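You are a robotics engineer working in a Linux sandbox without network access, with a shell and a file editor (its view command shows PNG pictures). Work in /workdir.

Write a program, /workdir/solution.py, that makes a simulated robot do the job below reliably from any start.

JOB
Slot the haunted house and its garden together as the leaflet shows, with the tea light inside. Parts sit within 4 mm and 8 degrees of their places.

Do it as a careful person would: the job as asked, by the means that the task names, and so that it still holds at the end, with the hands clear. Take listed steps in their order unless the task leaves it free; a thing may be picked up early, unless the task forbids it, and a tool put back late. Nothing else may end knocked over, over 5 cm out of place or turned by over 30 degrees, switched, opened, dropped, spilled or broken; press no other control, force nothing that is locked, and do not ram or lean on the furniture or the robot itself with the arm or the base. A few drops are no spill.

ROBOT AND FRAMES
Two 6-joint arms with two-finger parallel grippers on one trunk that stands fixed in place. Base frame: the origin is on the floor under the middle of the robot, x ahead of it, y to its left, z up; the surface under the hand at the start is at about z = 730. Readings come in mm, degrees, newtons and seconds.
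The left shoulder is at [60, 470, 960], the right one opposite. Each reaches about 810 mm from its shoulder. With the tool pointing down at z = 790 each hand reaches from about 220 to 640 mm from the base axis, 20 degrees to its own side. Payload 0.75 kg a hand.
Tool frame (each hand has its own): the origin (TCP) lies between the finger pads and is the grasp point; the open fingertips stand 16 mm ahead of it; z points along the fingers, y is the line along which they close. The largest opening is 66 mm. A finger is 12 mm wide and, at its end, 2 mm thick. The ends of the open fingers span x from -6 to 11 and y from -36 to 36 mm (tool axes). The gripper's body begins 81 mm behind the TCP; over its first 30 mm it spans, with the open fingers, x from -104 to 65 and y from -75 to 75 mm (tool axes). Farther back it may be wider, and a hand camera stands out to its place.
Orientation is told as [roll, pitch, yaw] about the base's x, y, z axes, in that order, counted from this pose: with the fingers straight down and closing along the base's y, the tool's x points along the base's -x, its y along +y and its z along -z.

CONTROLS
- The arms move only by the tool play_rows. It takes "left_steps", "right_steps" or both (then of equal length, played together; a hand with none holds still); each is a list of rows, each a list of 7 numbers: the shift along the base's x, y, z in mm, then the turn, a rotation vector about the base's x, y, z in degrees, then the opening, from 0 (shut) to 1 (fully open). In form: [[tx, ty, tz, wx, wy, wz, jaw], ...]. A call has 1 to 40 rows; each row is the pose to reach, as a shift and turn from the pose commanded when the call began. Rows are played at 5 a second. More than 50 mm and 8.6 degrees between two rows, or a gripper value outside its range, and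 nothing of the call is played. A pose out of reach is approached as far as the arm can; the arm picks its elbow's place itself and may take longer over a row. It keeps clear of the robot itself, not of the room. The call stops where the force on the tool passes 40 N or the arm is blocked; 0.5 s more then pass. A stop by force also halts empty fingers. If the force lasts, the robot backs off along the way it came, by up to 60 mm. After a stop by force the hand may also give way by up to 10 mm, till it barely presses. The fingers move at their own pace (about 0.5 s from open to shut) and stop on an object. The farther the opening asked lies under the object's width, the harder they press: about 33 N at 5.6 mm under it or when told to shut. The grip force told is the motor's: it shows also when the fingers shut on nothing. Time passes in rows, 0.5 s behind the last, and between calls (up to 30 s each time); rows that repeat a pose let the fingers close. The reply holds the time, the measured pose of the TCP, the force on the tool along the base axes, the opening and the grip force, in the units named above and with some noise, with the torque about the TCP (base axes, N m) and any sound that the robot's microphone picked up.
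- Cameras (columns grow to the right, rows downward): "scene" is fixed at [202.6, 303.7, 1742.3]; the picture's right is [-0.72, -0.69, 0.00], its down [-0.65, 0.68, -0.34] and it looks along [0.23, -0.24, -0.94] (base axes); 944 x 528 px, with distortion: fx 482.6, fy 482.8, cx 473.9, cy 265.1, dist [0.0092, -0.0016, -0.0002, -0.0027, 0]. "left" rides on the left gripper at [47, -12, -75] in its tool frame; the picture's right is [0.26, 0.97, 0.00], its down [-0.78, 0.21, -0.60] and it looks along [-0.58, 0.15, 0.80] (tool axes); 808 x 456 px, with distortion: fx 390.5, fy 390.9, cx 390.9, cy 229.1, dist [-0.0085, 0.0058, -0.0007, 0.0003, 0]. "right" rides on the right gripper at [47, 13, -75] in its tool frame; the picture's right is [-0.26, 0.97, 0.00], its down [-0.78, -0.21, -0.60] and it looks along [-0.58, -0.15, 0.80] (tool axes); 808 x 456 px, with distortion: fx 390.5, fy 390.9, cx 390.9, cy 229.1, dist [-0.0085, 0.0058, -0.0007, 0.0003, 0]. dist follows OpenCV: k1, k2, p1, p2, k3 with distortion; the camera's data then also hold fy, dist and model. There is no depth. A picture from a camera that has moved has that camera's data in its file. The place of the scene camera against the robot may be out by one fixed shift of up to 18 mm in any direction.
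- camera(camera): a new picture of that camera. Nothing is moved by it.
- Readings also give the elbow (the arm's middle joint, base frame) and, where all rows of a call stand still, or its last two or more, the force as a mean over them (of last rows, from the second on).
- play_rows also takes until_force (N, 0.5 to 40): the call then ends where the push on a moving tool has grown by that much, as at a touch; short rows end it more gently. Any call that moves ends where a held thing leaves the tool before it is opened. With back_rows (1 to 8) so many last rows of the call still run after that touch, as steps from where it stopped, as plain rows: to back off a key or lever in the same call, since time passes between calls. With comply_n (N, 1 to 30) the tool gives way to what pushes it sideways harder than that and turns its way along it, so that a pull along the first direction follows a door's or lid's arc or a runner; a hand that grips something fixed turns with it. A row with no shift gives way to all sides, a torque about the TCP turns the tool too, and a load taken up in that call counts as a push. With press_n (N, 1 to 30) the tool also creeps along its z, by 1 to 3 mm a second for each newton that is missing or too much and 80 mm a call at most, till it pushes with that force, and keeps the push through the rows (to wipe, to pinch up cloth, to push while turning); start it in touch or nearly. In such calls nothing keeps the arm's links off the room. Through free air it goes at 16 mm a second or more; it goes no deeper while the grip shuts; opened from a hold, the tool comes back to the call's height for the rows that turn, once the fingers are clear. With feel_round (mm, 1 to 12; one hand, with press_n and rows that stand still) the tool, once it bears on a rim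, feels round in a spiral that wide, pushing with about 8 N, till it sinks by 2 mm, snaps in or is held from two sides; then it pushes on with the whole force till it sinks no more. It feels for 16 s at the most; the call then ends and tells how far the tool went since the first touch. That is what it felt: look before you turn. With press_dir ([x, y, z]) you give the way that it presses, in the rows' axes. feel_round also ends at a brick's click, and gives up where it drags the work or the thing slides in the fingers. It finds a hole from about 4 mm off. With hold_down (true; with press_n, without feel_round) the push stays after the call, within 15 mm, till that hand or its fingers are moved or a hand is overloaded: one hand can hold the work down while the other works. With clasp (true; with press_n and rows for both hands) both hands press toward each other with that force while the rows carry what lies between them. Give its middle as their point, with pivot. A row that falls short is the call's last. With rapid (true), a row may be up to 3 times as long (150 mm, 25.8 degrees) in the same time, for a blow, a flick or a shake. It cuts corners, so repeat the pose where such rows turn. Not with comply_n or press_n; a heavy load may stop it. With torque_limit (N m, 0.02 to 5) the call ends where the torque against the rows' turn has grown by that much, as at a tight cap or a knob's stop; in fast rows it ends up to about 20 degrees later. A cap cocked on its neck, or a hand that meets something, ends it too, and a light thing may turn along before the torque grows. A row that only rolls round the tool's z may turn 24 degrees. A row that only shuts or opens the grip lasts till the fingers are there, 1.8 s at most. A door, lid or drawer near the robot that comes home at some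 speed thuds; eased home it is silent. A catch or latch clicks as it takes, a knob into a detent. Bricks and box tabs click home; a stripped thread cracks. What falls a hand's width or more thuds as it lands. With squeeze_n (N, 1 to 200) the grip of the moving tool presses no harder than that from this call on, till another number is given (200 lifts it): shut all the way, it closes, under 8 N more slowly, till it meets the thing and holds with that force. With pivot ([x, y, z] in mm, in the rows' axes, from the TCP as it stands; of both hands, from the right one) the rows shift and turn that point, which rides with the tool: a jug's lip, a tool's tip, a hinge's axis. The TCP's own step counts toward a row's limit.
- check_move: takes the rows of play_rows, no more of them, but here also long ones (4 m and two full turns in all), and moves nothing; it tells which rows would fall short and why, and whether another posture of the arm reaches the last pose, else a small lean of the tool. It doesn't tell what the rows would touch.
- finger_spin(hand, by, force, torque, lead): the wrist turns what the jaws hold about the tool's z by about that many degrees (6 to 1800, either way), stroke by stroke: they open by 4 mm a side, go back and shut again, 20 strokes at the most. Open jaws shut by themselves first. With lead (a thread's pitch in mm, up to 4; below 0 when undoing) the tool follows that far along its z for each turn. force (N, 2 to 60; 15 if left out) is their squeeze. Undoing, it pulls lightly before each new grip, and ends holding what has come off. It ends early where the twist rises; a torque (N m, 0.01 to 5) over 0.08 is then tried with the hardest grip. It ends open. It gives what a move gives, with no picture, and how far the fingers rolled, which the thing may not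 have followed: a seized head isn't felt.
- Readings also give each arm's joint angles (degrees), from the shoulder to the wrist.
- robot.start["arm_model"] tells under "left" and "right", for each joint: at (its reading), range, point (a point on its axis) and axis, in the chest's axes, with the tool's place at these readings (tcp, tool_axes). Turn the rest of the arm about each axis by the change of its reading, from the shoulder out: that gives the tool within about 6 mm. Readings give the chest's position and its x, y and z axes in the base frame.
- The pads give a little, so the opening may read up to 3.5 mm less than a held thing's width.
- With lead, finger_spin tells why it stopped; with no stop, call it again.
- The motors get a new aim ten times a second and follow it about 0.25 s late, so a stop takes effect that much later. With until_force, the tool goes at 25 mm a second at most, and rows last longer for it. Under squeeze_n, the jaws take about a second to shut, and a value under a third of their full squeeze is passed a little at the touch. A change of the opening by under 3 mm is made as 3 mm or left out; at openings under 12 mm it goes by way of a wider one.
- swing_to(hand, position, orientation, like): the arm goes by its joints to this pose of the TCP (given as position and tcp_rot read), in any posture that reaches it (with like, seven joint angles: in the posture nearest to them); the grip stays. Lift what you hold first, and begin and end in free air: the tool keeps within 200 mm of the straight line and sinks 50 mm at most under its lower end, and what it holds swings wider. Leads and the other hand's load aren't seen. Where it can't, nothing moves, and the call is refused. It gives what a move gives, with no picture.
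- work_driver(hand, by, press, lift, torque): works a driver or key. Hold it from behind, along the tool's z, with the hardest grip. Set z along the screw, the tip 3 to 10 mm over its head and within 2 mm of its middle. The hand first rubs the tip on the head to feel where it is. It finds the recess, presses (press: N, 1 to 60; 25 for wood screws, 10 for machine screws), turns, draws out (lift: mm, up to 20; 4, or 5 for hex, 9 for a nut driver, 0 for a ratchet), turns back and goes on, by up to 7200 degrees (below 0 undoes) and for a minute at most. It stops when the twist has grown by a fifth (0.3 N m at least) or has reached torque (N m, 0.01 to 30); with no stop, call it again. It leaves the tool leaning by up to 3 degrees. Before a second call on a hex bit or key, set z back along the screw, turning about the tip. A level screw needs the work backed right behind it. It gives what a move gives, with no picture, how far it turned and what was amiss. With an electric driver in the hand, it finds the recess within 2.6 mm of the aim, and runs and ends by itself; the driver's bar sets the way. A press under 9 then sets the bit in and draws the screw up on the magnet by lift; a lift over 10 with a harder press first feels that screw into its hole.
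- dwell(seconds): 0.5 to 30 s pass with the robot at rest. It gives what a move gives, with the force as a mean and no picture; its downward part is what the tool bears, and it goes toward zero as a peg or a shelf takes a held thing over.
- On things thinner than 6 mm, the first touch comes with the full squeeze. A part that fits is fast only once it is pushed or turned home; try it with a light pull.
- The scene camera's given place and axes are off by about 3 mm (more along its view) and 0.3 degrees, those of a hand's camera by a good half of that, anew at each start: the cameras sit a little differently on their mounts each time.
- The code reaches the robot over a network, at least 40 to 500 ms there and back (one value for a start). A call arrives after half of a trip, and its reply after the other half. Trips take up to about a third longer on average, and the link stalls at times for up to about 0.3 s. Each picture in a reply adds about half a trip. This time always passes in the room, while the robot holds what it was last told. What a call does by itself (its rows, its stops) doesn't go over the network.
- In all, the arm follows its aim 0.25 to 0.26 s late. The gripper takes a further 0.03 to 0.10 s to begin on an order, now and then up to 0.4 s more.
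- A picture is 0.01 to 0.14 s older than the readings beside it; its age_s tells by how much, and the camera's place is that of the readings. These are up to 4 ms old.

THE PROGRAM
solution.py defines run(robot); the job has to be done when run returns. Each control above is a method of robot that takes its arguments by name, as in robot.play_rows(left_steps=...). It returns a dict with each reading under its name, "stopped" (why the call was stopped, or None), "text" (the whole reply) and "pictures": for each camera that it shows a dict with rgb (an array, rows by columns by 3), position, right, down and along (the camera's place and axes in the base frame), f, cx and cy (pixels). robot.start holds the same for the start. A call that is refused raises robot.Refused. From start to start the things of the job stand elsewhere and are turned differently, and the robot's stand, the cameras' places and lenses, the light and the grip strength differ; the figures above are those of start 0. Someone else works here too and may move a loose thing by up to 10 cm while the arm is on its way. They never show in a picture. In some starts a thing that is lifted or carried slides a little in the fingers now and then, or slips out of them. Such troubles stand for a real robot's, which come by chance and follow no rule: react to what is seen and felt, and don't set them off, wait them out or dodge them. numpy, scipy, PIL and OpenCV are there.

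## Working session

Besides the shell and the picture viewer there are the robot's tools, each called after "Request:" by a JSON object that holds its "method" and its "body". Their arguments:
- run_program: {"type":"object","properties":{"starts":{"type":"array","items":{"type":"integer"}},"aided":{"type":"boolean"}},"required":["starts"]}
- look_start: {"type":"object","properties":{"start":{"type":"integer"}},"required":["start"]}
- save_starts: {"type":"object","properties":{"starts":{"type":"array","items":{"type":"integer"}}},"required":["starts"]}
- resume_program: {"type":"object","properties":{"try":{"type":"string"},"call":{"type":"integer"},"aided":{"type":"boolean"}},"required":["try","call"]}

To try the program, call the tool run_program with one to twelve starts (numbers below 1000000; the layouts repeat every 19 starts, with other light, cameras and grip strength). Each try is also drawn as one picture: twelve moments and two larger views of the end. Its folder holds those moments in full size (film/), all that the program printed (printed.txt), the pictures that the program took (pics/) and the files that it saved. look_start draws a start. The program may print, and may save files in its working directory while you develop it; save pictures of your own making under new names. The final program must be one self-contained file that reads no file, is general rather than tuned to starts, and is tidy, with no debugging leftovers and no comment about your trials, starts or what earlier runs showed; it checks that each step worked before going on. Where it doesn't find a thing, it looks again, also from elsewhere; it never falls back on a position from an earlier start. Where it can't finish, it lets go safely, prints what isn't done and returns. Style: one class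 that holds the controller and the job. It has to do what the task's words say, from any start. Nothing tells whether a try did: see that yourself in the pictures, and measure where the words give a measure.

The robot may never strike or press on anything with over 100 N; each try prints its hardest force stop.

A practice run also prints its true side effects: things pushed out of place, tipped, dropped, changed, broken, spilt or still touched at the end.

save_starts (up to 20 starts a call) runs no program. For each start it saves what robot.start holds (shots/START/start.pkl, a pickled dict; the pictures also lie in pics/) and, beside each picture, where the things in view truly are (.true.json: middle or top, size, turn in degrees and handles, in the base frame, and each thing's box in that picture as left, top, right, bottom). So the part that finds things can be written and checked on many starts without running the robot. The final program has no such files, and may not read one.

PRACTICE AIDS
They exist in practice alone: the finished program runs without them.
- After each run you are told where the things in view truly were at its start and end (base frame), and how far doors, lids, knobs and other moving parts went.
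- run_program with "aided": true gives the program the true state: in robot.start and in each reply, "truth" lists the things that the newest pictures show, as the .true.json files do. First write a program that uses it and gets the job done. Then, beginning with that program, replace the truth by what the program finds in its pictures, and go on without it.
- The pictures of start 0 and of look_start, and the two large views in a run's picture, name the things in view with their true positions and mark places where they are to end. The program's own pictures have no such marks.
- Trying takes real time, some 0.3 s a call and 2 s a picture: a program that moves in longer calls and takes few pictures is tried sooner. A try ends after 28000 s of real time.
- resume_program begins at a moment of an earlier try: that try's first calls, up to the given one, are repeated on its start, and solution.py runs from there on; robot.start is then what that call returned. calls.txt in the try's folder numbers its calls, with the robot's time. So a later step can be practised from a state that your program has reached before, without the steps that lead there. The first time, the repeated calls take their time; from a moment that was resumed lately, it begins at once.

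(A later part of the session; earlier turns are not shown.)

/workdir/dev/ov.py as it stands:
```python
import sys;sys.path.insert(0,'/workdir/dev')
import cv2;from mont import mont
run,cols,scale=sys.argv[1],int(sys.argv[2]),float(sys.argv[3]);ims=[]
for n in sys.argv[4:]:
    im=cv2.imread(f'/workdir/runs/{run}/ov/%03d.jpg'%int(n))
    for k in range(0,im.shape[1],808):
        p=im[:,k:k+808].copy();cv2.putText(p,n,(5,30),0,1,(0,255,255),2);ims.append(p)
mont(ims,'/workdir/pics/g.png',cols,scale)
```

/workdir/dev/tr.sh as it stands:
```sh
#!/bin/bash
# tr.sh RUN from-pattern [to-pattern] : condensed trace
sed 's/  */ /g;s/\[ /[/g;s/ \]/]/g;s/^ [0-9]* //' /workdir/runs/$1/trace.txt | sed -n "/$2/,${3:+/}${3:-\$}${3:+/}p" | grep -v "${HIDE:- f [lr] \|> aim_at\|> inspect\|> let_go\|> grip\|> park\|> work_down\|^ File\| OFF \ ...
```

View /workdir/pics/g.png

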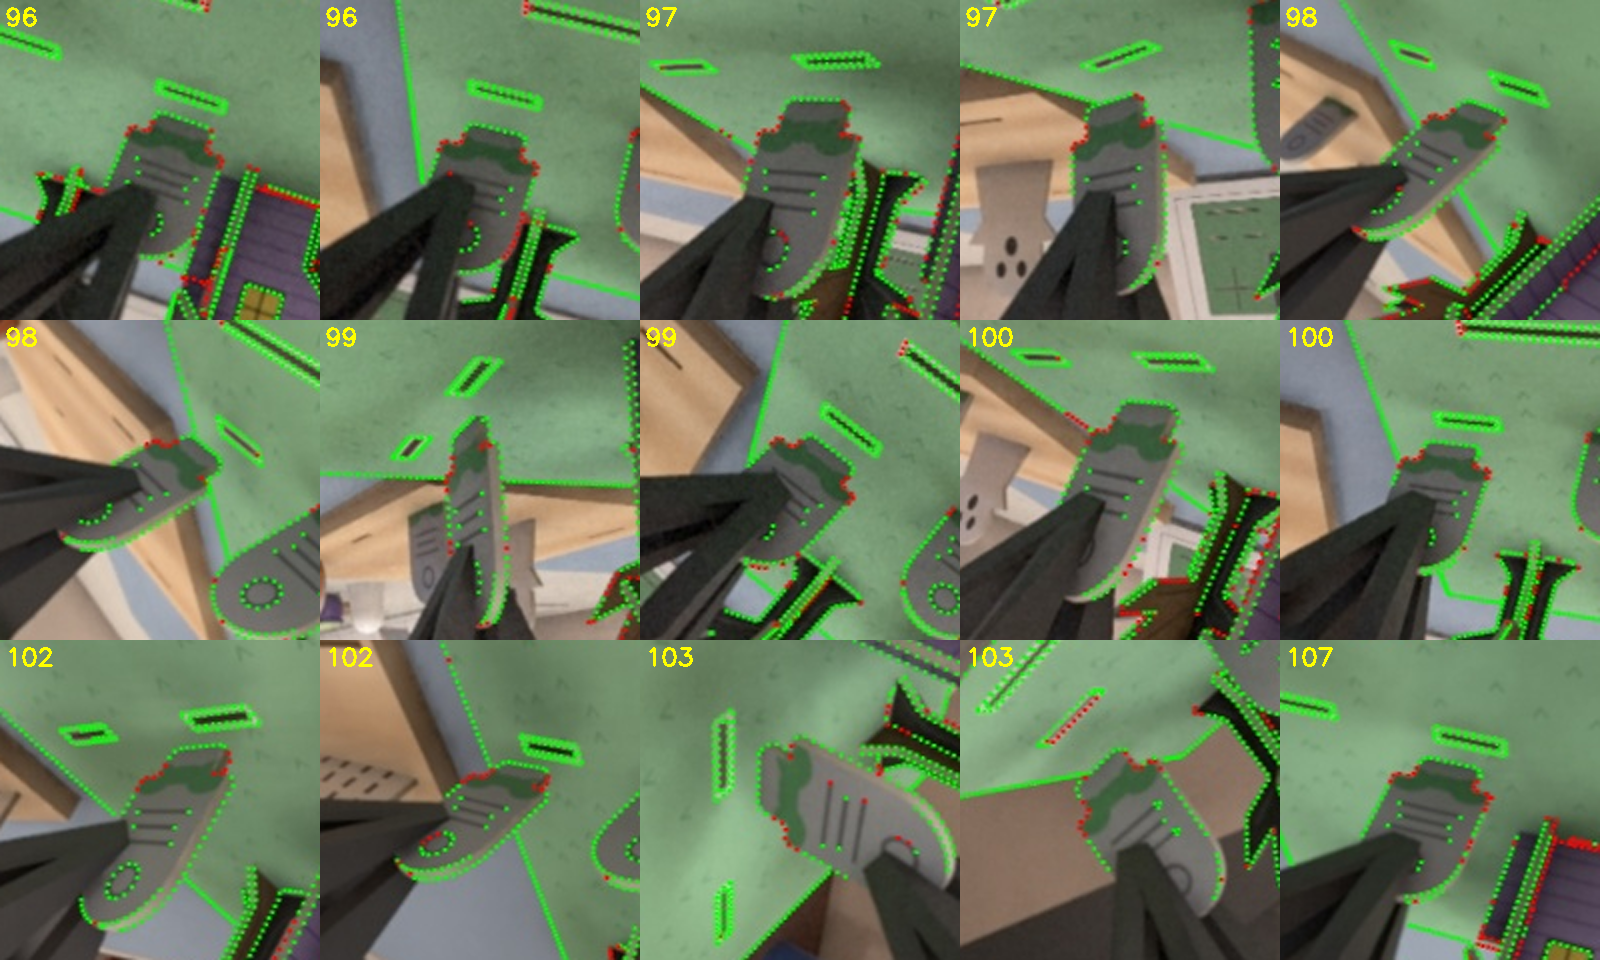

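```bash
cd /workdir; f(){ W=${W:-160} HIDE=' f [lr] \|> aim_at\|> park\|^ File\|> let_go\|> inspect\|> keep\|> grip\|> work_down' dev/tr.sh $1 "TASK $2 " "TASK $(($2+1)) " | awk '!(/ OFF /&&p==$0){print} {p=$0}' | sed -n '/> seat/,$p' | head -${3:-60}; }; echo == 103; f 032_start103 6 34; echo == 103 wall; grep -a -B8 -A6 -m1 "reach that far" runs/032_start103/trace.txt | sed 's/  */ /g' | cut -c1-170; echo == 107; grep -a -B12 -A3 -m1 "came along" runs/032_start107/trace.txt | sed 's/  */ /g' | cut -c1-170
```

```text
== 103
c300 > seat right bat
c300 OFF bat [-112.53 291.09 -108.27 -0.36 0.31 88.15]
c308 M64 ok [87, 88] 800/0.97 | roof 119/0.93 202/0.97 [1.6 2.7 -0.2 0.1 -0.3 0.4] | base 268/1.00 154/0.99 [-1.1 -1.9 -0.4 0.2 0.1 0.]
c308 M65 ok [87, 88] 733/0.85 | roof 51/0.40 199/0.95 [2.1 2.3 -2.7 0.3 -0.4 0.6] | base 269/0.90 156/0.98 [-1.1 -1.8 -1.1 -0.4 0.1 0.]
c308 M66 ok [87, 88] 678/0.83 | roof 56/0.43 187/0.90 [1.6 2.9 0. 0.3 -0.1 0.3] | base 227/0.90 152/0.99 [-1.3 -2.5 -1.3 0.4 -0. 0.1]
c308 M67 ok [87, 88] 702/0.79 | roof 47/0.36 170/0.81 [2.4 2.5 -3.9 -0.2 -0.5 0.6] | base 268/0.87 160/0.96 [-1.1 -1.9 -1.3 -0.4 0.2 0.]
c308 M68 ok [87, 88] 591/0.73 | roof 56/0.43 111/0.54 [1.8 -2.3 -1.3 -1.1 -0.4 0.3] | base 232/0.89 145/0.99 [-1.1 -1.4 -0.7 -0.5 -0. 0.1]
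c308 M69 ok [87, 88] 625/0.67 | roof 38/0.28 103/0.60 [1.9 2.2 -1.4 1.8 -0.7 0.6] | base 268/0.81 160/0.95 [-1. -1.9 -0.4 0.2 0.2 -0.]
c308 M70 BAD [87, 88] 547/0.66 | roof 48/0.36 101/0.50 [0. -0. 0. 0. -0. -0.] | base 213/0.88 141/0.99 [0. 0. 0. 0. 0. -0.]
c308 M71 ok [87, 88] 910/0.97 | bat 40/0.82 66/0.99 [-1.6 0.2 -2.8 0.4 -0.4 -0.3] | roof 122/0.96 203/0.98 [0. 0. 0. 0. 0. 0.] | base 268/1.00 154/0.99 [0. -0. 
c308 grip right [0.7 0.06 3.21 -0.51 -0.38 0.14]
c308 OFF bat [0.56 3.77 16.55 0.23 -0.6 -0.78]
c308 > peck right
c309 at [0.1 -3. -0.2 -0.3 0.8 0.2] aim [0. 0. -4. 0. 0. 0.]
c310 at [0.2 -1.7 -0. -0.7 0.7 0.3] aim [-0. 0. -7.2 0. 0. 0.]
c311 at [0.6 -0.4 0.2 -0.5 0.3 0.3] aim [-0.1 2.2 -4. 0. 0. 0.]
c312 at [0.8 -0.1 -0.1 -0.7 0.5 0.2] aim [-0.1 2.2 -7.2 0. 0. 0.]
c313 at [-0.4 0.5 0.1 -0.2 0.4 0.3] aim [-1. 2.6 -4. 0. 0. 0.]
c314 at [-0.4 0.7 -0. -0.7 0.5 0.3] aim [-1. 2.6 -7.2 0. 0. 0.]
c315 at [-0.4 -0.9 0.1 -0.3 0.6 0.3] aim [-0.7 1.7 -4. 0. 0. 0.]
c316 at [-0.2 -0.2 0.2 -0.6 0.4 0.3] aim [-0.7 1.7 -7.2 0. 0. 0.]
c317 at [-0.1 -0.5 0.1 -0.2 0.5 0.4] aim [-1.1 1.9 -4. 0. 0. 0.]
c318 at [-0.1 -0.4 0.1 -0.7 0.3 0.3] aim [-1.1 1.9 -7.2 0. 0. 0.]
c321 M72 ok [89, 90] 680/0.85 | roof 50/0.41 194/0.96 [0.6 0.6 -1.5 0.1 -0.1 0.5] | base 229/0.89 152/0.99 [-0.1 0.3 -0.2 -0.5 0. 0.]
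c321 M73 ok [89, 90] 644/0.77 | roof 41/0.33 174/0.84 [1.1 0.1 -3.8 -0.1 -0.3 0.6] | base 221/0.76 155/0.98 [-0.2 0.3 -0.9 -0.8 0.1 0.]
c321 M74 ok [89, 90] 760/0.97 | roof 122/1.00 191/0.95 [0.3 -0. -0. -0.1 0. 0.3] | base 237/1.00 149/0.99 [-0.1 0.1 0.2 0. -0. 0.]
c321 M75 ok [89, 90] 586/0.68 | roof 34/0.26 118/0.60 [0.6 2.1 -1.1 1.9 -0. 0.5] | base 223/0.75 157/0.92 [-0.2 -0.1 -0.4 -0.1 0. 0.]
c321 M76 ok [89, 90] 657/0.82 | roof 52/0.40 176/0.86 [-0.1 0.4 2.3 0. 0.3 0.3] | base 221/0.94 146/0.98 [-0.1 -0. 0.6 0.4 -0.1 0.]
c321 M77 ok [89, 90] 574/0.64 | roof 38/0.29 100/0.57 [0.5 3. -0.9 1.9 -0.4 0.7] | base 223/0.72 157/0.92 [-0.1 0.1 0.2 0.1 0.1 0.]
c321 M78 ok [89, 90] 545/0.65 | roof 49/0.36 102/0.51 [0.1 0.4 0.5 -1.1 0.1 0.3] | base 204/0.93 137/0.98 [-0.2 0.4 0. -0.4 -0.2 0.1]
c321 M79 ok [89, 90] 864/0.97 | bat 42/0.84 64/1.00 [0. 0.1 0.1 0.3 0. -0.] | roof 121/1.00 191/0.95 [0. -0. 0. 0. 0. 0.] | base 237/1.00 149/0.99 [0. 0. 0. -0.
c321 grip right [0.73 0.05 3.08 -0.76 -0.38 0.09]
c321 OFF bat [1.3 5.71 9.28 -0.73 0.3 -0.19]
c321 > peck right
== 103 wall
 464 c173 f l 22 miss [-1.6 1.3 -0.5] [-0.02 -0.69 1.42 0.17 -0.4 -0.56] q [ 45 59 28 14 78 -43] F [-5.3, 6.2, -0.1] w 1.9
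 464 c173 > aim_at right side wall
 470 c174 f r 20 miss [-1.8 -0.9 -1.3] [ 0.19 -0.06 0.26 -0.08 0.19 0.35] q [ 66 20 94 -34 38 103] F [1.1, 0.7, 1.9] w 65.9
 470 c176 M40 ok [56, 57] 1439/0.82 | side wall 67/0.78 184/0.95 [ 2.2 0.8 -0.2 0.2 -1.9 -0.1] | base 97/0.98 520/0.83 [-2.5 1.7 -0.3 -0.2 0.3 -0. ]
 470 c176 grip left [-0.55 0.65 -0.2 -0.12 -1.93 0.16]
 470 c176 OFF side wall [-1.5 -2.35 74.3 -0.39 -1.95 -0.53]
 470 c176 OFF side wall [-1.5 -2.35 74.3 -0.39 -1.95 -0.53]
 470 c176 OFF side wall [-1.5 -2.35 74.3 -0.39 -1.95 -0.53]
 470 c176 ! seat the left arm doesn't reach that far
 470 c176 > recover side wall
 470 c176 > let_go right
 472 c177 f r 2 miss [ 0.1 -0.1 -0.6] [ 0. 0.04 0.1 -0.19 -0.13 0.55] q [ 66 20 94 -34 38 103] F [1.0, 4.0, 0.8] w 65.9
 474 c178 f r 4 miss [-1.1 1.3 0.2] [ 0.04 0.08 -0.28 0.74 0.09 -0.54] q [ 66 20 93 -33 39 102] F [-0.3, 0.0, -2.9] w 65.9
 476 c179 f l 8 miss [ 0.8 0.4 -0.8] [ 0.01 0.08 -0.05 -0.26 -0.06 0.12] q [ 45 61 22 13 83 -42] F [-3.2, 3.4, -0.1] w 1.9
 477 c180 > find_in_hand left
== 107
 1718 c698 M181 BAD [221] 18/0.35 | rack 18/0.35 [ 0. 0. 0. 0. 0. -0.]
 1718 c698 > inspect rack
 1718 c698 > aim_at right rack
 1722 c699 f r 14 miss [-0.9 -0.3 -1.4] [ 0.04 -0.01 0.13 -0.05 0.2 -0.01] q [63 56 41 19 28 85] F [-4.4, -6.1, 0.0] w 65.9
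 1722 c700 M182 BAD [222] 313/0.53 | rack 175/0.41 [ 0. 0. 0. 0. 0. -0.]
 1722 c700 > aim_at right rack
 1726 c701 f r 14 miss [ 0.3 -0.8 0.7] [-0.08 -0.22 0.33 0.58 -0.1 -0.63] q [62 50 57 37 21 42] F [-3.2, -4.4, 0.1] w 65.9
 1726 c702 M183 BAD [223] 323/0.55 | rack 179/0.41 [ 0. 0. 0. 0. 0. -0.]
 1731 c703 f l 18 miss [ 0.2 0.1 -0.1] [-0.02 0.04 -0.05 0. 0.01 -0.02] q [ 7 33 99 0 48 94] F [0.1, -0.7, 4.9] w 2.1
 1731 c703 > let_go left
 1732 c704 f l 2 miss [-0. -0.1 0.2] [-0.03 -0.03 0. 0.14 0.02 -0.13] q [ 7 33 99 0 48 94] F [-2.8, 0.4, 0.7] w 2.1
 1736 c706 f l 14 miss [-0.1 0.1 1.3] [ 0.01 -0.32 0.26 -0.04 -0.23 0.14] q [ 7 28 98 0 53 94] F [0.6, -0.4, -4.2] w 18.9
 1736 c706 ! lift the rack came along with the fence
 1736 c706 > recover fence
 1736 c706 > let_go left
 1738 c707 f l 2 miss [ 0.1 -0.5 0.1] [ 0.02 -0.04 0.06 0.12 -0.12 -0.05] q [ 7 28 98 1 52 94] F [1.6, 0.2, -0.8] w 18.9
```

```bash
cd /workdir; W=170 HIDE=' f [lr] \|> aim_at\|> park\|^ File\|> let_go\|OFF' dev/tr.sh 032_start107 "TASK 16" | sed -n '1,40p'; python3 dev/ov.py 032_start107 2 0.8 180 181 182 184 && echo done
```

```text
c745 TASK 16 fence cpu 147
c745 > set_part fence
c745 > keep_track fence
c745 > inspect fence
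c748 M192 BAD [234] 216/0.58 | fence 2/0.01 [-0. 0. 0. 0. 0. -0.] | rack 214/1.00 [0. 0. 0. -0. 0. -0.]
c750 M193 BAD [235] 213/0.59 | fence 0/0.00 [-0. 0. 0. 0. 0. -0.] | rack 213/1.00 [0. 0. 0. -0. 0. -0.]
c750 > inspect rack
c752 M194 ok [236] 324/0.74 | rack 324/0.96 [0.5 0. 2.1 0.3 0.2 0.]
c752 > inspect fence
c754 M195 BAD [237] 314/0.67 | fence 0/0.00 [0. 0. 0. -0. -0. -0.] | rack 314/0.99 [0. 0. 0. -0. -0. 0.]
c756 M196 BAD [238] 308/0.67 | fence 0/0.00 [0. 0. 0. -0. -0. -0.] | rack 308/1.00 [0. 0. 0. -0. -0. 0.]
c756 > seek fence
c758 M197 ok [239] 427/0.96 | base 70/0.97 [-0.6 0. 0.9 0.2 -0.3 -0.1] | rack 209/1.00 [-0.2 0. -0.6 -0. -0. -0.] | rack 0/0.00 [0. 0. 0. 0. 0. 0.]
c758 R fence [239] 0.41 [669.6 242.2 751.7 92.5 3. -8.3]
c758 R fence [239] 0.64 [488. 284.5 752.1 -0.2 -0.9 87.3]
c758 > inspect fence
c760 M198 ok [240] 434/0.99 | fence 135/0.99 [-0.3 -0.3 0.3 0.4 0.4 -0.] | rack 299/0.99 [0.6 -0.3 0.1 -0.2 -0.2 0.]
c760 SEEK fence True [488.3 284.2 752.4 -0.2 -0.3 87.3] normal [0. -0.01 1.]
c760 > advance fence fence
c760 PLAN fence left straight 1.9 tcp [4. 0. 26.] dir [-0.17 0. -0.98]
c760 > grip left fence 
c763 M199 ok [241] 124/0.95 | fence 45/0.90 [-0.1 0.3 0.1 0.3 -0. -0.] | rack 79/0.99 [-0.4 0.1 0.2 0. 0. 0.]
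c765 > lift left rack
c767 M200 BAD [242] 0/0.00 | rack 0/0.00 [0. 0. 0. -0. -0. -0.]
c767 > inspect rack
c769 M201 ok [243] 412/0.98 | rack 412/0.98 [-0.7 0.2 -0.1 0.2 -0.2 -0.6]
c769 > seat left fence
c776 M202 ok [244, 245] 1016/0.88 | fence 37/1.00 137/0.94 [-1. 0.5 0. 0. 0.3 -0.2] | base 43/0.91 315/0.98 [0.6 0.1 -0.3 0. 0.1 0.]
c776 grip left [0.88 0.46 0.14 -0.08 0.26 0.22]
c776 > peck left
c777 at [-0.5 0.8 -3.5 0. 0.1 0.] aim [0. 0. -4. 0. 0. 0.]
c777 > work_down left fence
c778 at [-1.6 0.2 -0.3 -0.1 0.4 -0.3] aim [0. 0. -3. 0. 0. 0.]
c781 M203 ok [246, 247] 818/0.85 | fence 24/1.00 79/0.88 [-0.1 0.1 0. 0.2 -0.5 0.2] | base 35/0.90 214/0.95 [0.3 0.2 -0.1 -0.1 0. -0.]
c781 grip left [1.1 0.49 0.16 -0.23 -0.25 0.04]
c785 M204 ok [248] 813/0.84 | fence 126/0.86 [0.6 -0.4 0.9 -0. 0.1 0.3] | base 258/0.98 [-0.7 0.2 0.9 0.1 0.1 0.]
c785 > check_work
c792 M205 ok [249, 250] 3125/0.84 | roof 251/0.91 194/0.97 [-0.4 1. -1.2 0.1 -0.2 0.5] | base 505/0.87 570/0.88 [0.1 -0.2 -0.6 -0.2 0.1 -0.]
c792 M206 ok [249, 250] 2918/0.78 | roof 223/0.84 77/0.40 [0.6 1.3 -2.5 0.4 0.3 -0.3] | base 506/0.87 567/0.89 [0. -0.2 -0.6 -0.2 -0. -0.1]
c792 M207 ok [249, 250] 3119/0.84 | roof 253/0.91 196/0.98 [-0.4 -3.9 -1.1 0.1 -0.2 0.5] | base 505/0.87 568/0.88 [0.1 -0.2 -0.6 -0.2 0.1 -0.]
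done
```

```bash
cd /workdir; W=170 HIDE=' f [lr] \|> aim_at\|> park\|^ File\|> let_go\|OFF' dev/tr.sh 032_start107 "TASK 15" "TASK 16" | sed -n '1,34p'
```

```text
c688 TASK 15 fence cpu 139
c688 > set_part fence
c688 > keep_track fence
c688 > inspect fence
c691 M179 ok [219] 259/0.65 | fence 123/0.98 [0.9 -0.4 -0.9 -0.7 0.5 0.1] | rack 82/0.39 [-1.7 4.2 2.1 -0.9 -0. 0.1]
c691 > advance fence fence
c691 PLAN fence left straight 1.3 tcp [2. 0. 27.] dir [0. 0. -1.]
c691 > grip left fence 
c694 M180 ok [220] 46/0.53 | fence 38/1.00 [-0.2 -0. -0.2 0.2 -0.1 -0.] | rack 8/0.16 [-0.1 -0.2 -0.2 0. 0. -0.]
c696 > lift left rack
c698 M181 BAD [221] 18/0.35 | rack 18/0.35 [0. 0. 0. 0. 0. -0.]
c698 > inspect rack
c700 M182 BAD [222] 313/0.53 | rack 175/0.41 [0. 0. 0. 0. 0. -0.]
c702 M183 BAD [223] 323/0.55 | rack 179/0.41 [0. 0. 0. 0. 0. -0.]
c706 ! lift the rack came along with the fence
c706 > recover fence
c711 > keep_track fence
c711 > inspect fence
c714 M184 ok [224] 151/0.57 | fence 113/0.87 [0.3 0.2 -0.2 0.2 -0.1 0.1] | rack 38/0.33 [-0.1 -1.5 -0.6 -0.1 0. 0.1]
c714 > advance fence fence
c714 PLAN fence left straight 1.2 tcp [2. 0. 27.] dir [0. 0. -1.]
c714 > grip left fence 
c717 M185 ok [225] 43/0.54 | fence 35/1.00 [-0.1 -0.1 0.5 0.2 0. -0.] | rack 8/0.18 [0.3 -0.1 0.5 -0. -0.1 -0.]
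c719 > lift left rack
c721 M186 BAD [226] 17/0.34 | rack 17/0.34 [0. -0. 0. 0. 0. 0.]
c721 > inspect rack
c725 M187 BAD [227] 313/0.53 | rack 168/0.38 [0. -0. 0. 0. 0. 0.]
c727 M188 ok [228] 316/0.77 | rack 316/0.98 [21.7 -0.8 -3.8 0.2 -0.2 0.]
c727 > seat left fence
c736 M189 ok [229, 230] 1486/0.86 | fence 34/0.92 134/0.83 [0.5 0.1 -0.7 -0.4 -0.5 -0.3] | base 85/0.99 634/0.90 [0.8 0.7 0.7 0.1 0.1 0.]
c736 grip left [-0.37 0.26 0.68 0.4 -0.51 0.26]
c736 > peck left
c737 at [0.3 -0.6 -3.7 -0. 0.1 -0.3] aim [0. 0. -4. 0. 0. 0.]
c737 > work_down left fence
```

View /workdir/pics/g.png

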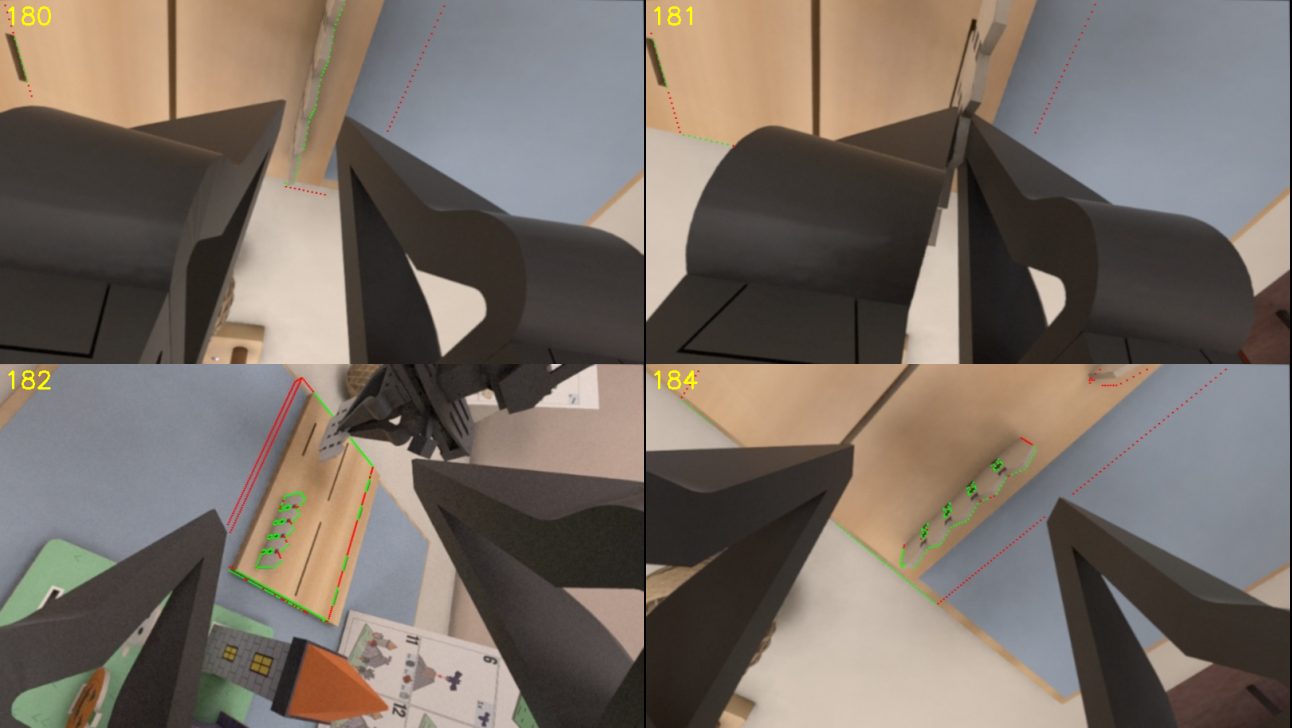

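```bash
cd /workdir; sed -n 300,540p src/f_job.py; sed -n '/^def hits_of/,/^def foreseen/p' src/d_vision.py
```

```text
                best = max(best, (rating_of(result, thing), thing.local), key=lambda rated: rated[0])
        rating, thing.local = best
        return rating

    def yaws(self, thing, span, pose):
        """A pose turned about the upright, in steps fine enough for the thing to be recognised."""
        reach = length(carry(pose, thing.shape.cloud)[:, :2]).max()
        count = int(np.radians(span) * reach / (1.7 * max(3, thing.shape.radius / 25))) + 1
        return turn(Z, ((np.arange(count) + 0.5) / count - 0.5) * span) @ pose

    def bench_tiles(self, z):
        return grid(np.arange(220, 780, TILE), np.arange(-810, 811, TILE), [z])

    def foresee(self, arm, joints):
        """The view that a posture would give, without its picture."""
        camera = tool_pose(arm.side, joints) @ arm.mount
        return frame("view", None, camera, lens=arm.lens, size=arm.size, screens=screens_for(
            camera, self.bodies(arm, joints) + self.bodies(arm.other)))

    def shown_in(self, view, spots):
        """Whether a view shows spots on the bench whole, with the room above them."""
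        eye = world(view)[:3, 3]
        around = (spots + np.array([(30, 0, 0), (-30, 0, 0), (0, 30, 0), (0, -30, 0), (0, 0, 70)])[:, None])
        around = around.reshape(-1, 3)
        clear = in_frame(view, pixels(view, around)) & ~hidden_by_robot(view, around)
        aslant = length((spots - eye)[:, :2]) > 70
        return clear.reshape(5, -1).all(0) & aslant & (length(spots - eye) < 460)

    def survey_views(self, centre, reach=np.inf):
        """Pictures that cover the bench, from a centre outward."""
        unseen = grid(np.arange(270, 700, 42), np.arange(-660, 661, 44), [centre[2]])
        unseen = unseen[length(unseen - centre) < reach]
        while len(unseen):
            remoteness = length((unseen - centre) * (1, 0.7, 1))
            spot, worth = unseen[remoteness.argmin()], np.exp((remoteness.min() - remoteness) / 150)
            arm, seen = self.idle_arm(spot), length(unseen - spot) < 1
            try:
                self.set_opening(arm, FULL_OPENING)
                self.travel(arm, max(self.viewpoints(arm, spot, 290, 390, 40), key=lambda joints:
                                     worth @ self.shown_in(self.foresee(arm, joints), unseen)))
                view = self.look(arm)
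                seen |= self.shown_in(view, unseen)
                yield view
            except RuntimeError:
                seen = length(unseen - spot) < 60
            unseen = unseen[~seen]

    def views_round(self, focus):
        """Pictures of a point: from above, then from sides that are as unlike as can be."""
        arm, sights = self.idle_arm(focus), []
        self.set_opening(arm, FULL_OPENING)
        for _ in range(4):
            choices = self.viewpoints(arm, focus, 260, 330, 150)
            alongs = unit(focus - (tool_pose(arm.side, choices) @ arm.mount)[:, :3, 3])
            novelty = np.min([angle_between(alongs, sight) for sight in sights] or 0, axis=0)
            self.travel(arm, *choices[np.argsort(0.6 * angle_between(alongs, -Z) - novelty)[:5]])
            sights.append(unit(focus - (world(arm.hand) @ arm.mount)[:3, 3]))
            yield self.look(arm)

    # ---- finding the base, and calibrating the arms on it

    def find_base(self):
        ground, self.base.play = TABLE_HEIGHT + MAT, 3 * BOARD_PLAY
        if not any(self.spot(self.base, view, self.base.kind.rests, ground)
                   for view in self.survey_views(np.array([470, 0, ground]))):
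            raise RuntimeError("the base is nowhere to be seen")
        self.things.append(self.base)

    def sight_base(self, arm):
        """The base's pose in the camera, with its weights; None where it isn't seen well."""
        view, pose = self.look(arm), self.base.local
        attitudes = self.yaws(self.base, 16, turn(Z, heading(pose[:2, 0])))
        result = (self.recognise(self.base, [view], [pose[:3, 3]], attitudes) > 0.5
                  and self.measure([view], [self.base], search=0))
        seen, self.base.local = inverse(world(view)) @ self.base.local, pose
        if not result:
            return None
        lawn = carry(world(view) @ seen, grid(np.arange(-135, 140, 15), (-60, -15, 15, 90), [0]))
        lawn = pixels(view, lawn[~hidden_by_robot(view, lawn)])
        colour = np.median(sample(view.rgb, lawn[in_frame(view, lawn)][None])[0], axis=0)
        doubt = inverse(result.information) + np.diag((0.3, 0.3, 0.3, 0.08, 0.08, 0.08)) ** 2
        return Record(arm=arm, read=arm.read, seen=seen, gain=arm.gain * colour / GREEN,
                      weights=np.linalg.cholesky(inverse(doubt)).T)

    def solve_calibration(self, sights):
        def base_at(values):
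            return shift(values[36:39]) @ turn(Z, values[39])

        def misses(values):
            found = [values[:36] / np.tile(CALIBRATION_PLAY, 2),
                     [(values[38] - TABLE_HEIGHT - MAT - SLAB) / 3]]
            for arm, calibration in zip(self.arms, values[:36].reshape(2, 18)):
                own = [sight for sight in sights if sight.arm is arm]
                if own:
                    read, seen, weights = (np.array([getattr(sight, key) for sight in own])
                                           for key in ("read", "seen", "weights"))
                    cameras = (tool_pose(arm.side, read + joint_errors(arm.side, calibration, read))
                               @ arm.read_mount @ moved(calibration[12:]))
                    found.append((weights @ step_of(inverse(cameras @ seen) @ base_at(values))[..., None]).ravel())
            return np.concatenate(found)

        start = np.r_[self.arms[0].calibration, self.arms[1].calibration,
                      self.base.local[:3, 3], heading(self.base.local[:2, 0])]
        values = least_squares(misses, start, loss="soft_l1", f_scale=2).x
        self.base.local = base_at(values)
        for arm, arm.calibration in zip(self.arms, values[:36].reshape(2, 18)):
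            arm.mount = arm.read_mount @ moved(arm.calibration[12:])
            self.locate(arm, tool_pose(arm.side, arm.read))

    def calibrate(self):
        """Each camera looks at the base from postures as unlike as can be."""
        sights = []
        for arm in self.arms:
            tried, own = [], []
            while len(own) < 7:
                if len(tried) == 14:
                    raise RuntimeError(f"the {arm.side} camera doesn't see the base well")
                focus = carry(self.base.local, np.r_[self.random.uniform(-40, 40, 2), 0])
                choices = self.viewpoints(arm, focus, 200, 330, 80)
                choices = choices[(tool_pose(arm.side, choices) @ arm.mount)[:, 2, 2] < -0.6]
                novelty = np.min([length((choices - joints) * (2, 2, 2, 1, 1, 0.7))
                                  for joints in tried or [arm.joints]], axis=0)
                self.travel(arm, *choices[np.argsort(-novelty if tried else novelty)[:5]])
                tried.append(arm.joints)
                sight = self.sight_base(arm)
                if sight:
                    own.append(sight)
                    arm.gain = np.median([sight.gain for sight in own], axis=0)
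                    self.solve_calibration(sights + own)
            sights += own
            self.park(arm)
        self.base.play = BOARD_PLAY
        self.mat, self.base.home = self.base.local[2, 3] - SLAB, self.base.local

    # ---- finding the parts

    def racks(self):
        return [thing for thing in self.things if thing.name == "rack"]

    def missing(self):
        names = [task.name for task in LEAFLET] + ["rack", "rack", "leaflet"]
        for thing in self.things:
            if thing.name in names:
                names.remove(thing.name)
        return names

    def new_thing(self, name):
        kind, play = self.kinds[name], BOARD_PLAY if name in BOARDS else LOOSE_PLAY
        return frame(name, shape=kind.shape, kind=kind, play=play)

    def find_cards(self, rack, views):
        """Takes the best fitting cards in a rack one by one, as the front ones hide others."""
        tiles = carry(rack.local, grid((-38, 38), (-76, 0, 76), [0]))
        while True:
            rated = []
            for name in dict.fromkeys(self.missing()):
                part = self.new_thing(name)
                if is_card(part):
                    part.play = SLOTTED_PLAY * (2, 2, 1, 1, 1, 1)
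                    sunk = -10 - min(0, part.shape.cloud[:, 2].min() * 10 / TAB)
                    attitude = shift(sunk * Z) @ turn(Z, heading(rack.local[:2, 0]) + 90)
                    rated.append((self.recognise(part, views, tiles, [attitude]), part))
            count = len(self.things)
            for rating, part in sorted(rated, key=lambda pair: -pair[0]):
                spot = part.local[:3, 3]
                if rating > 0.55 and all(length((spot - world(other)[:3, 3])[:2]) > 35
                                         for other in self.things if other.parent is rack):
                    part.home, part.play = part.local, SLOTTED_PLAY
                    attach(part, rack)
                    self.things.append(part)
            if len(self.things) == count:
                return

    def read_rack(self, rack):
        """Looks at the faces of a rack's cards from two sides."""
        arm, views = self.arms[int(rack.local[1, 3] < 0)], []
        front = rack.local[:3, 0] * -np.sign(rack.local[0, 0])
        for sideways in (-0.3, 0.3):
            wanted = -(front + Z + sideways * rack.local[:3, 1])
            focus = carry(rack.local, 25 * Z)
            choices = self.viewpoints(arm, focus, 240, 320, 80)
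            cameras = tool_pose(arm.side, choices) @ arm.mount
            askew = angle_between(cameras[:, :3, 2], wanted) + 40 * (1 - np.abs(cameras[:, :3, 0] @ rack.local[:3, 1]))
            self.travel(arm, *choices[np.argsort(askew)[:5]])
            views.append(self.look(arm))
        attitudes = self.yaws(rack, 10, turn(Z, heading(rack.local[:2, 0])))
        if self.recognise(rack, views, [rack.local[:3, 3]], attitudes) > 0.4:
            self.find_cards(rack, views)
        if not any(thing.parent is rack for thing in self.things):
            self.things.remove(rack)
        return views

    def spot(self, thing, view, rests, ground):
        """Whether a view shows a thing in one of some rests, on a top of that height."""
        tiles, best = self.bench_tiles(ground), (0.52, None)
        for pose, key in rests:
            span = 360 / len(thing.kind.turns) if pose[2, 2] > 0.99 else 360
            if thing.name == "leaflet":
                tiles, span = tiles[tiles[:, 0] > self.base.local[0, 3] + 100], 16
            rating = self.recognise(thing, [view], tiles, self.yaws(thing, span, pose), key)
            best = max(best, (rating, thing.local), key=lambda rated: rated[0])
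        if best[1] is not None:
            thing.local = best[1]
        return best[1] is not None

    def board_under(self, thing):
        spot = np.r_[carry(world(thing), thing.shape.middle)[:2], self.mat + SLAB / 2]
        return next((board for board in [self.base] + self.racks()
                     if distance_to(board.shape, carry(inverse(board.local), spot[None])) < 0), None)

    def stands_free(self, thing):
        """Whether a thing lies clear of the boards, rather than in one of them."""
        boards = [other for other in self.things if other.name in ("base", "rack")]
        low = carry(thing.local, thing.shape.cloud)
        low = low[low[:, 2] < low[:, 2].min() + 2] * (1, 1, 0) + (self.mat + SLAB / 2) * Z
        return all((distance_to(board.shape, carry(inverse(board.local), low)) < -4).mean() < 0.3
                   for board in boards)

    def survey(self):
        """Looks over the bench till every thing is found, and a second time if need be."""
        for again in (False, True):
            for first in self.survey_views(self.base.local[:3, 3] - SLAB * Z):
                views = [first]
                for view in views:
                    for thing in map(self.new_thing, reversed(self.missing())):
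                        rests = thing.kind.rests + thing.kind.falls * again
                        if self.spot(thing, view, rests, self.mat - 3) and self.stands_free(thing):
                            thing.home = thing.local
                            self.things.append(thing)
                            views += self.read_rack(thing) if thing.name == "rack" else []
                if not any(self.kinds[name].rests or again for name in self.missing()):
                    break
            for rack in self.racks() * 2:
                if self.missing():
                    self.read_rack(rack)
            if not self.missing():
                self.floor = floor_at(self.mat)
                return
        raise RuntimeError("nowhere to be seen: " + ", ".join(self.missing()))


def hits_of(result, thing=None, view=None):
    """Which of the expected edge points a fit found: of one thing or all, in one view or all."""
    return np.concatenate([np.zeros(0, bool)] + [
        edges.matched & (np.abs(edges.miss) < 1.1) for edges in result.edges
        if (thing is None or edges.thing is thing) and (view is None or edges.view is view)])


def agreement(result, thing=None, view=None):
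    """How many of the expected edge points a fit found, and their share."""
    hits = hits_of(result, thing, view)
    return hits.sum(), hits.sum() / max(1, len(hits))


def rating_of(result, thing):
    """From 0 to 1: how surely a fit of one thing has found it, and pinned it both ways."""
    count, share = agreement(result, thing)
    flat = world(thing)[:2, :3]
    pinned = np.linalg.eigvalsh(flat @ result.information[:3, :3] @ flat.T).min()
    return share * min(1, count / max(45, thing.shape.radius), pinned / 10)


def foreseen_doubt(view, targets, things, free):
```

```bash
cd /workdir; sed 's/  */ /g;s/\[ /[/g' runs/032_start107/trace.txt | grep -a "R rack\|T rack\|TASK\|| rack\|drag" | sed 's/^ [0-9]* //' | awk '{ if ($0 ~ /\| rack/) { i=index($0,"| rack"); print $1,$2,$3,substr($0,i,60)} else print substr($0,1,70)}' | head -90 | paste - - | cut -c1-190
```

```text
c42 R rack [16] 0.85 [553.2 347.1 751.6 0.2 -0.1 -2.8]	c46 R rack [17, 18] 0.54 [532.6 347.3 751.3 0. -0. -2.9]
c50 R rack [20] 0.89 [523.1 -253.5 751.7 -0. -0.3 -2.9]	c54 R rack [21, 22] 0.93 [523.7 -252.9 751.9 0.2 -0.4 -2.8]
c58 T rack [532.6 347.3 751.3 0. -0. -2.9]	c58 T rack [523.7 -252.9 751.9 0.2 -0.4 -2.8]
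c58 TASK 0 tea light cpu 40	c85 > drag base
c104 TASK 1 window wall cpu 49	c107 M26 ok | rack 37/0.77 [0.3 -1.2 0.3 -0. 0. 0. ]
c110 M27 ok | rack 35/0.50 [-0.8 -0.2 -0.9 0.2 -0. -0.1]	c114 M28 ok | rack 9/0.12 [0.1 -0. 0.2 -0.2 0.1 0.1]
c132 TASK 2 door wall cpu 52	c135 M33 ok | rack 43/0.68 [1.2 1.1 0.2 0. -0.1 -0.1]
c139 M34 ok | rack 45/0.50 [-0.5 0.2 0.2 0. 0.1 0. ]	c143 M35 ok | rack 38/0.44 [-0.5 0.2 0. -0.1 0.1 -0. ]
c159 TASK 3 side wall cpu 54	c162 M39 ok | rack 50/0.39 [-0.5 0.4 0.5 0.2 0.1 0.3]
c165 M40 ok | rack 14/0.25 [0.3 -0.2 0.1 -0. -0.1 -0.1]	c169 M41 ok | rack 9/0.17 [-0.2 -0.5 -0.4 -0. 0. -0.2]
c192 TASK 4 side wall cpu 57	c195 M46 ok | rack 67/0.64 [0.9 0.1 -0.4 -0. -0.3 -0.1]
c198 M47 ok | rack 46/0.54 [-0.5 -0.9 0.6 0.1 -0.1 0.1]	c202 M48 ok | rack 55/0.61 [0.5 -0.1 0.5 0.4 0.1 -0.1]
c236 TASK 5 roof cpu 63	c267 TASK 6 bat cpu 66
c269 M61 ok | rack 107/1.00 [0.4 0.8 1.6 -0. 0. -0.1]	c272 M62 ok | rack 35/1.00 [0.7 -0.4 0.4 0. -0.2 -0. ]
c276 M63 ok | rack 37/1.00 [-0.2 0.2 0. -0.1 -0. -0. ]	c302 TASK 7 tower cpu 76
c338 TASK 8 cap cpu 85	c375 TASK 9 black tree cpu 89
c377 M111 ok | rack 102/1.00 [-1.2 -0.4 -1.2 -0. 0.3 -0. ]	c380 M112 ok | rack 88/1.00 [0.3 -0.6 0. 0.1 0.4 -0. ]
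c384 M113 ok | rack 96/0.98 [-0.1 0.4 0.2 -0.1 -0.1 0.1]	c402 TASK 10 brown tree cpu 94
c404 M118 ok | rack 68/0.99 [0.2 1.1 0.7 0.2 -0.2 0.1]	c407 M119 ok | rack 64/1.00 [0.3 -0.1 -0.4 -0.4 0.2 -0. ]
c411 M120 ok | rack 47/1.00 [-0. -1. 0.1 -0.1 -0.1 -0.1]	c436 TASK 11 gravestone cpu 98
c439 M124 ok | rack 97/0.99 [-0.3 -0.4 0.4 0.1 -0.2 -0. ]	c444 M125 ok | rack 97/0.99 [0.3 0.9 -0.2 0. -0.3 -0. ]
c448 M126 ok | rack 72/1.00 [-0.9 -0. -0.1 0.1 -0. 0.3]	c462 TASK 12 gravestone cpu 102
c465 M130 ok | rack 153/1.00 [-0.8 -1.1 -0.2 -0. 0.1 -0. ]	c469 M131 ok | rack 81/1.00 [0.2 0.3 0.2 -0.1 0.2 -0.1]
c473 M132 ok | rack 80/1.00 [-0.6 -0. -0.1 -0. -0. 0.1]	c609 TASK 13 pumpkin cpu 125
c611 M163 ok | rack 214/1.00 [1.7 1.3 0.1 0.2 -0.2 0. ]	c614 M164 ok | rack 65/1.00 [-1.1 -0. 0. -0. -0.1 0. ]
c618 M165 ok | rack 50/1.00 [-2.5 -0. -0.2 -0. 0. -0.7]	c646 TASK 14 ghost cpu 133
c648 M171 ok | rack 131/0.96 [-0.1 -1.5 -0.1 0.1 0.2 -0. ]	c652 M172 ok | rack 71/1.00 [0.7 -0.3 0.6 -0. 0.1 0.1]
c656 M173 ok | rack 112/0.98 [-0.4 -0.2 0.3 -0. -0.1 0.1]	c688 TASK 15 fence cpu 139
c691 M179 ok | rack 82/0.39 [-1.7 4.2 2.1 -0.9 -0. 0.1]	c694 M180 ok | rack 8/0.16 [-0.1 -0.2 -0.2 0. 0. -0. ]
c698 M181 BAD | rack 18/0.35 [0. 0. 0. 0. 0. -0.]	c700 M182 BAD | rack 175/0.41 [0. 0. 0. 0. 0. -0.]
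c702 M183 BAD | rack 179/0.41 [0. 0. 0. 0. 0. -0.]	c714 M184 ok | rack 38/0.33 [-0.1 -1.5 -0.6 -0.1 0. 0.1]
c717 M185 ok | rack 8/0.18 [0.3 -0.1 0.5 -0. -0.1 -0. ]	c721 M186 BAD | rack 17/0.34 [0. -0. 0. 0. 0. 0.]
c725 M187 BAD | rack 168/0.38 [0. -0. 0. 0. 0. 0.]	c727 M188 ok | rack 316/0.98 [21.7 -0.8 -3.8 0.2 -0.2 0. ]
c745 TASK 16 fence cpu 147	c748 M192 BAD | rack 214/1.00 [0. 0. 0. -0. 0. -0.]
c750 M193 BAD | rack 213/1.00 [0. 0. 0. -0. 0. -0.]	c752 M194 ok | rack 324/0.96 [0.5 0. 2.1 0.3 0.2 0. ]
c754 M195 BAD | rack 314/0.99 [0. 0. 0. -0. -0. 0.]	c756 M196 BAD | rack 308/1.00 [0. 0. 0. -0. -0. 0.]
c758 M197 ok | rack 209/1.00 [-0.2 0. -0.6 -0. -0. -0. ] | rack 0/0.00 [0	c760 M198 ok | rack 299/0.99 [0.6 -0.3 0.1 -0.2 -0.2 0. ]
c763 M199 ok | rack 79/0.99 [-0.4 0.1 0.2 0. 0. 0. ]	c767 M200 BAD | rack 0/0.00 [0. 0. 0. -0. -0. -0.]
c769 M201 ok | rack 412/0.98 [-0.7 0.2 -0.1 0.2 -0.2 -0.6]	
```

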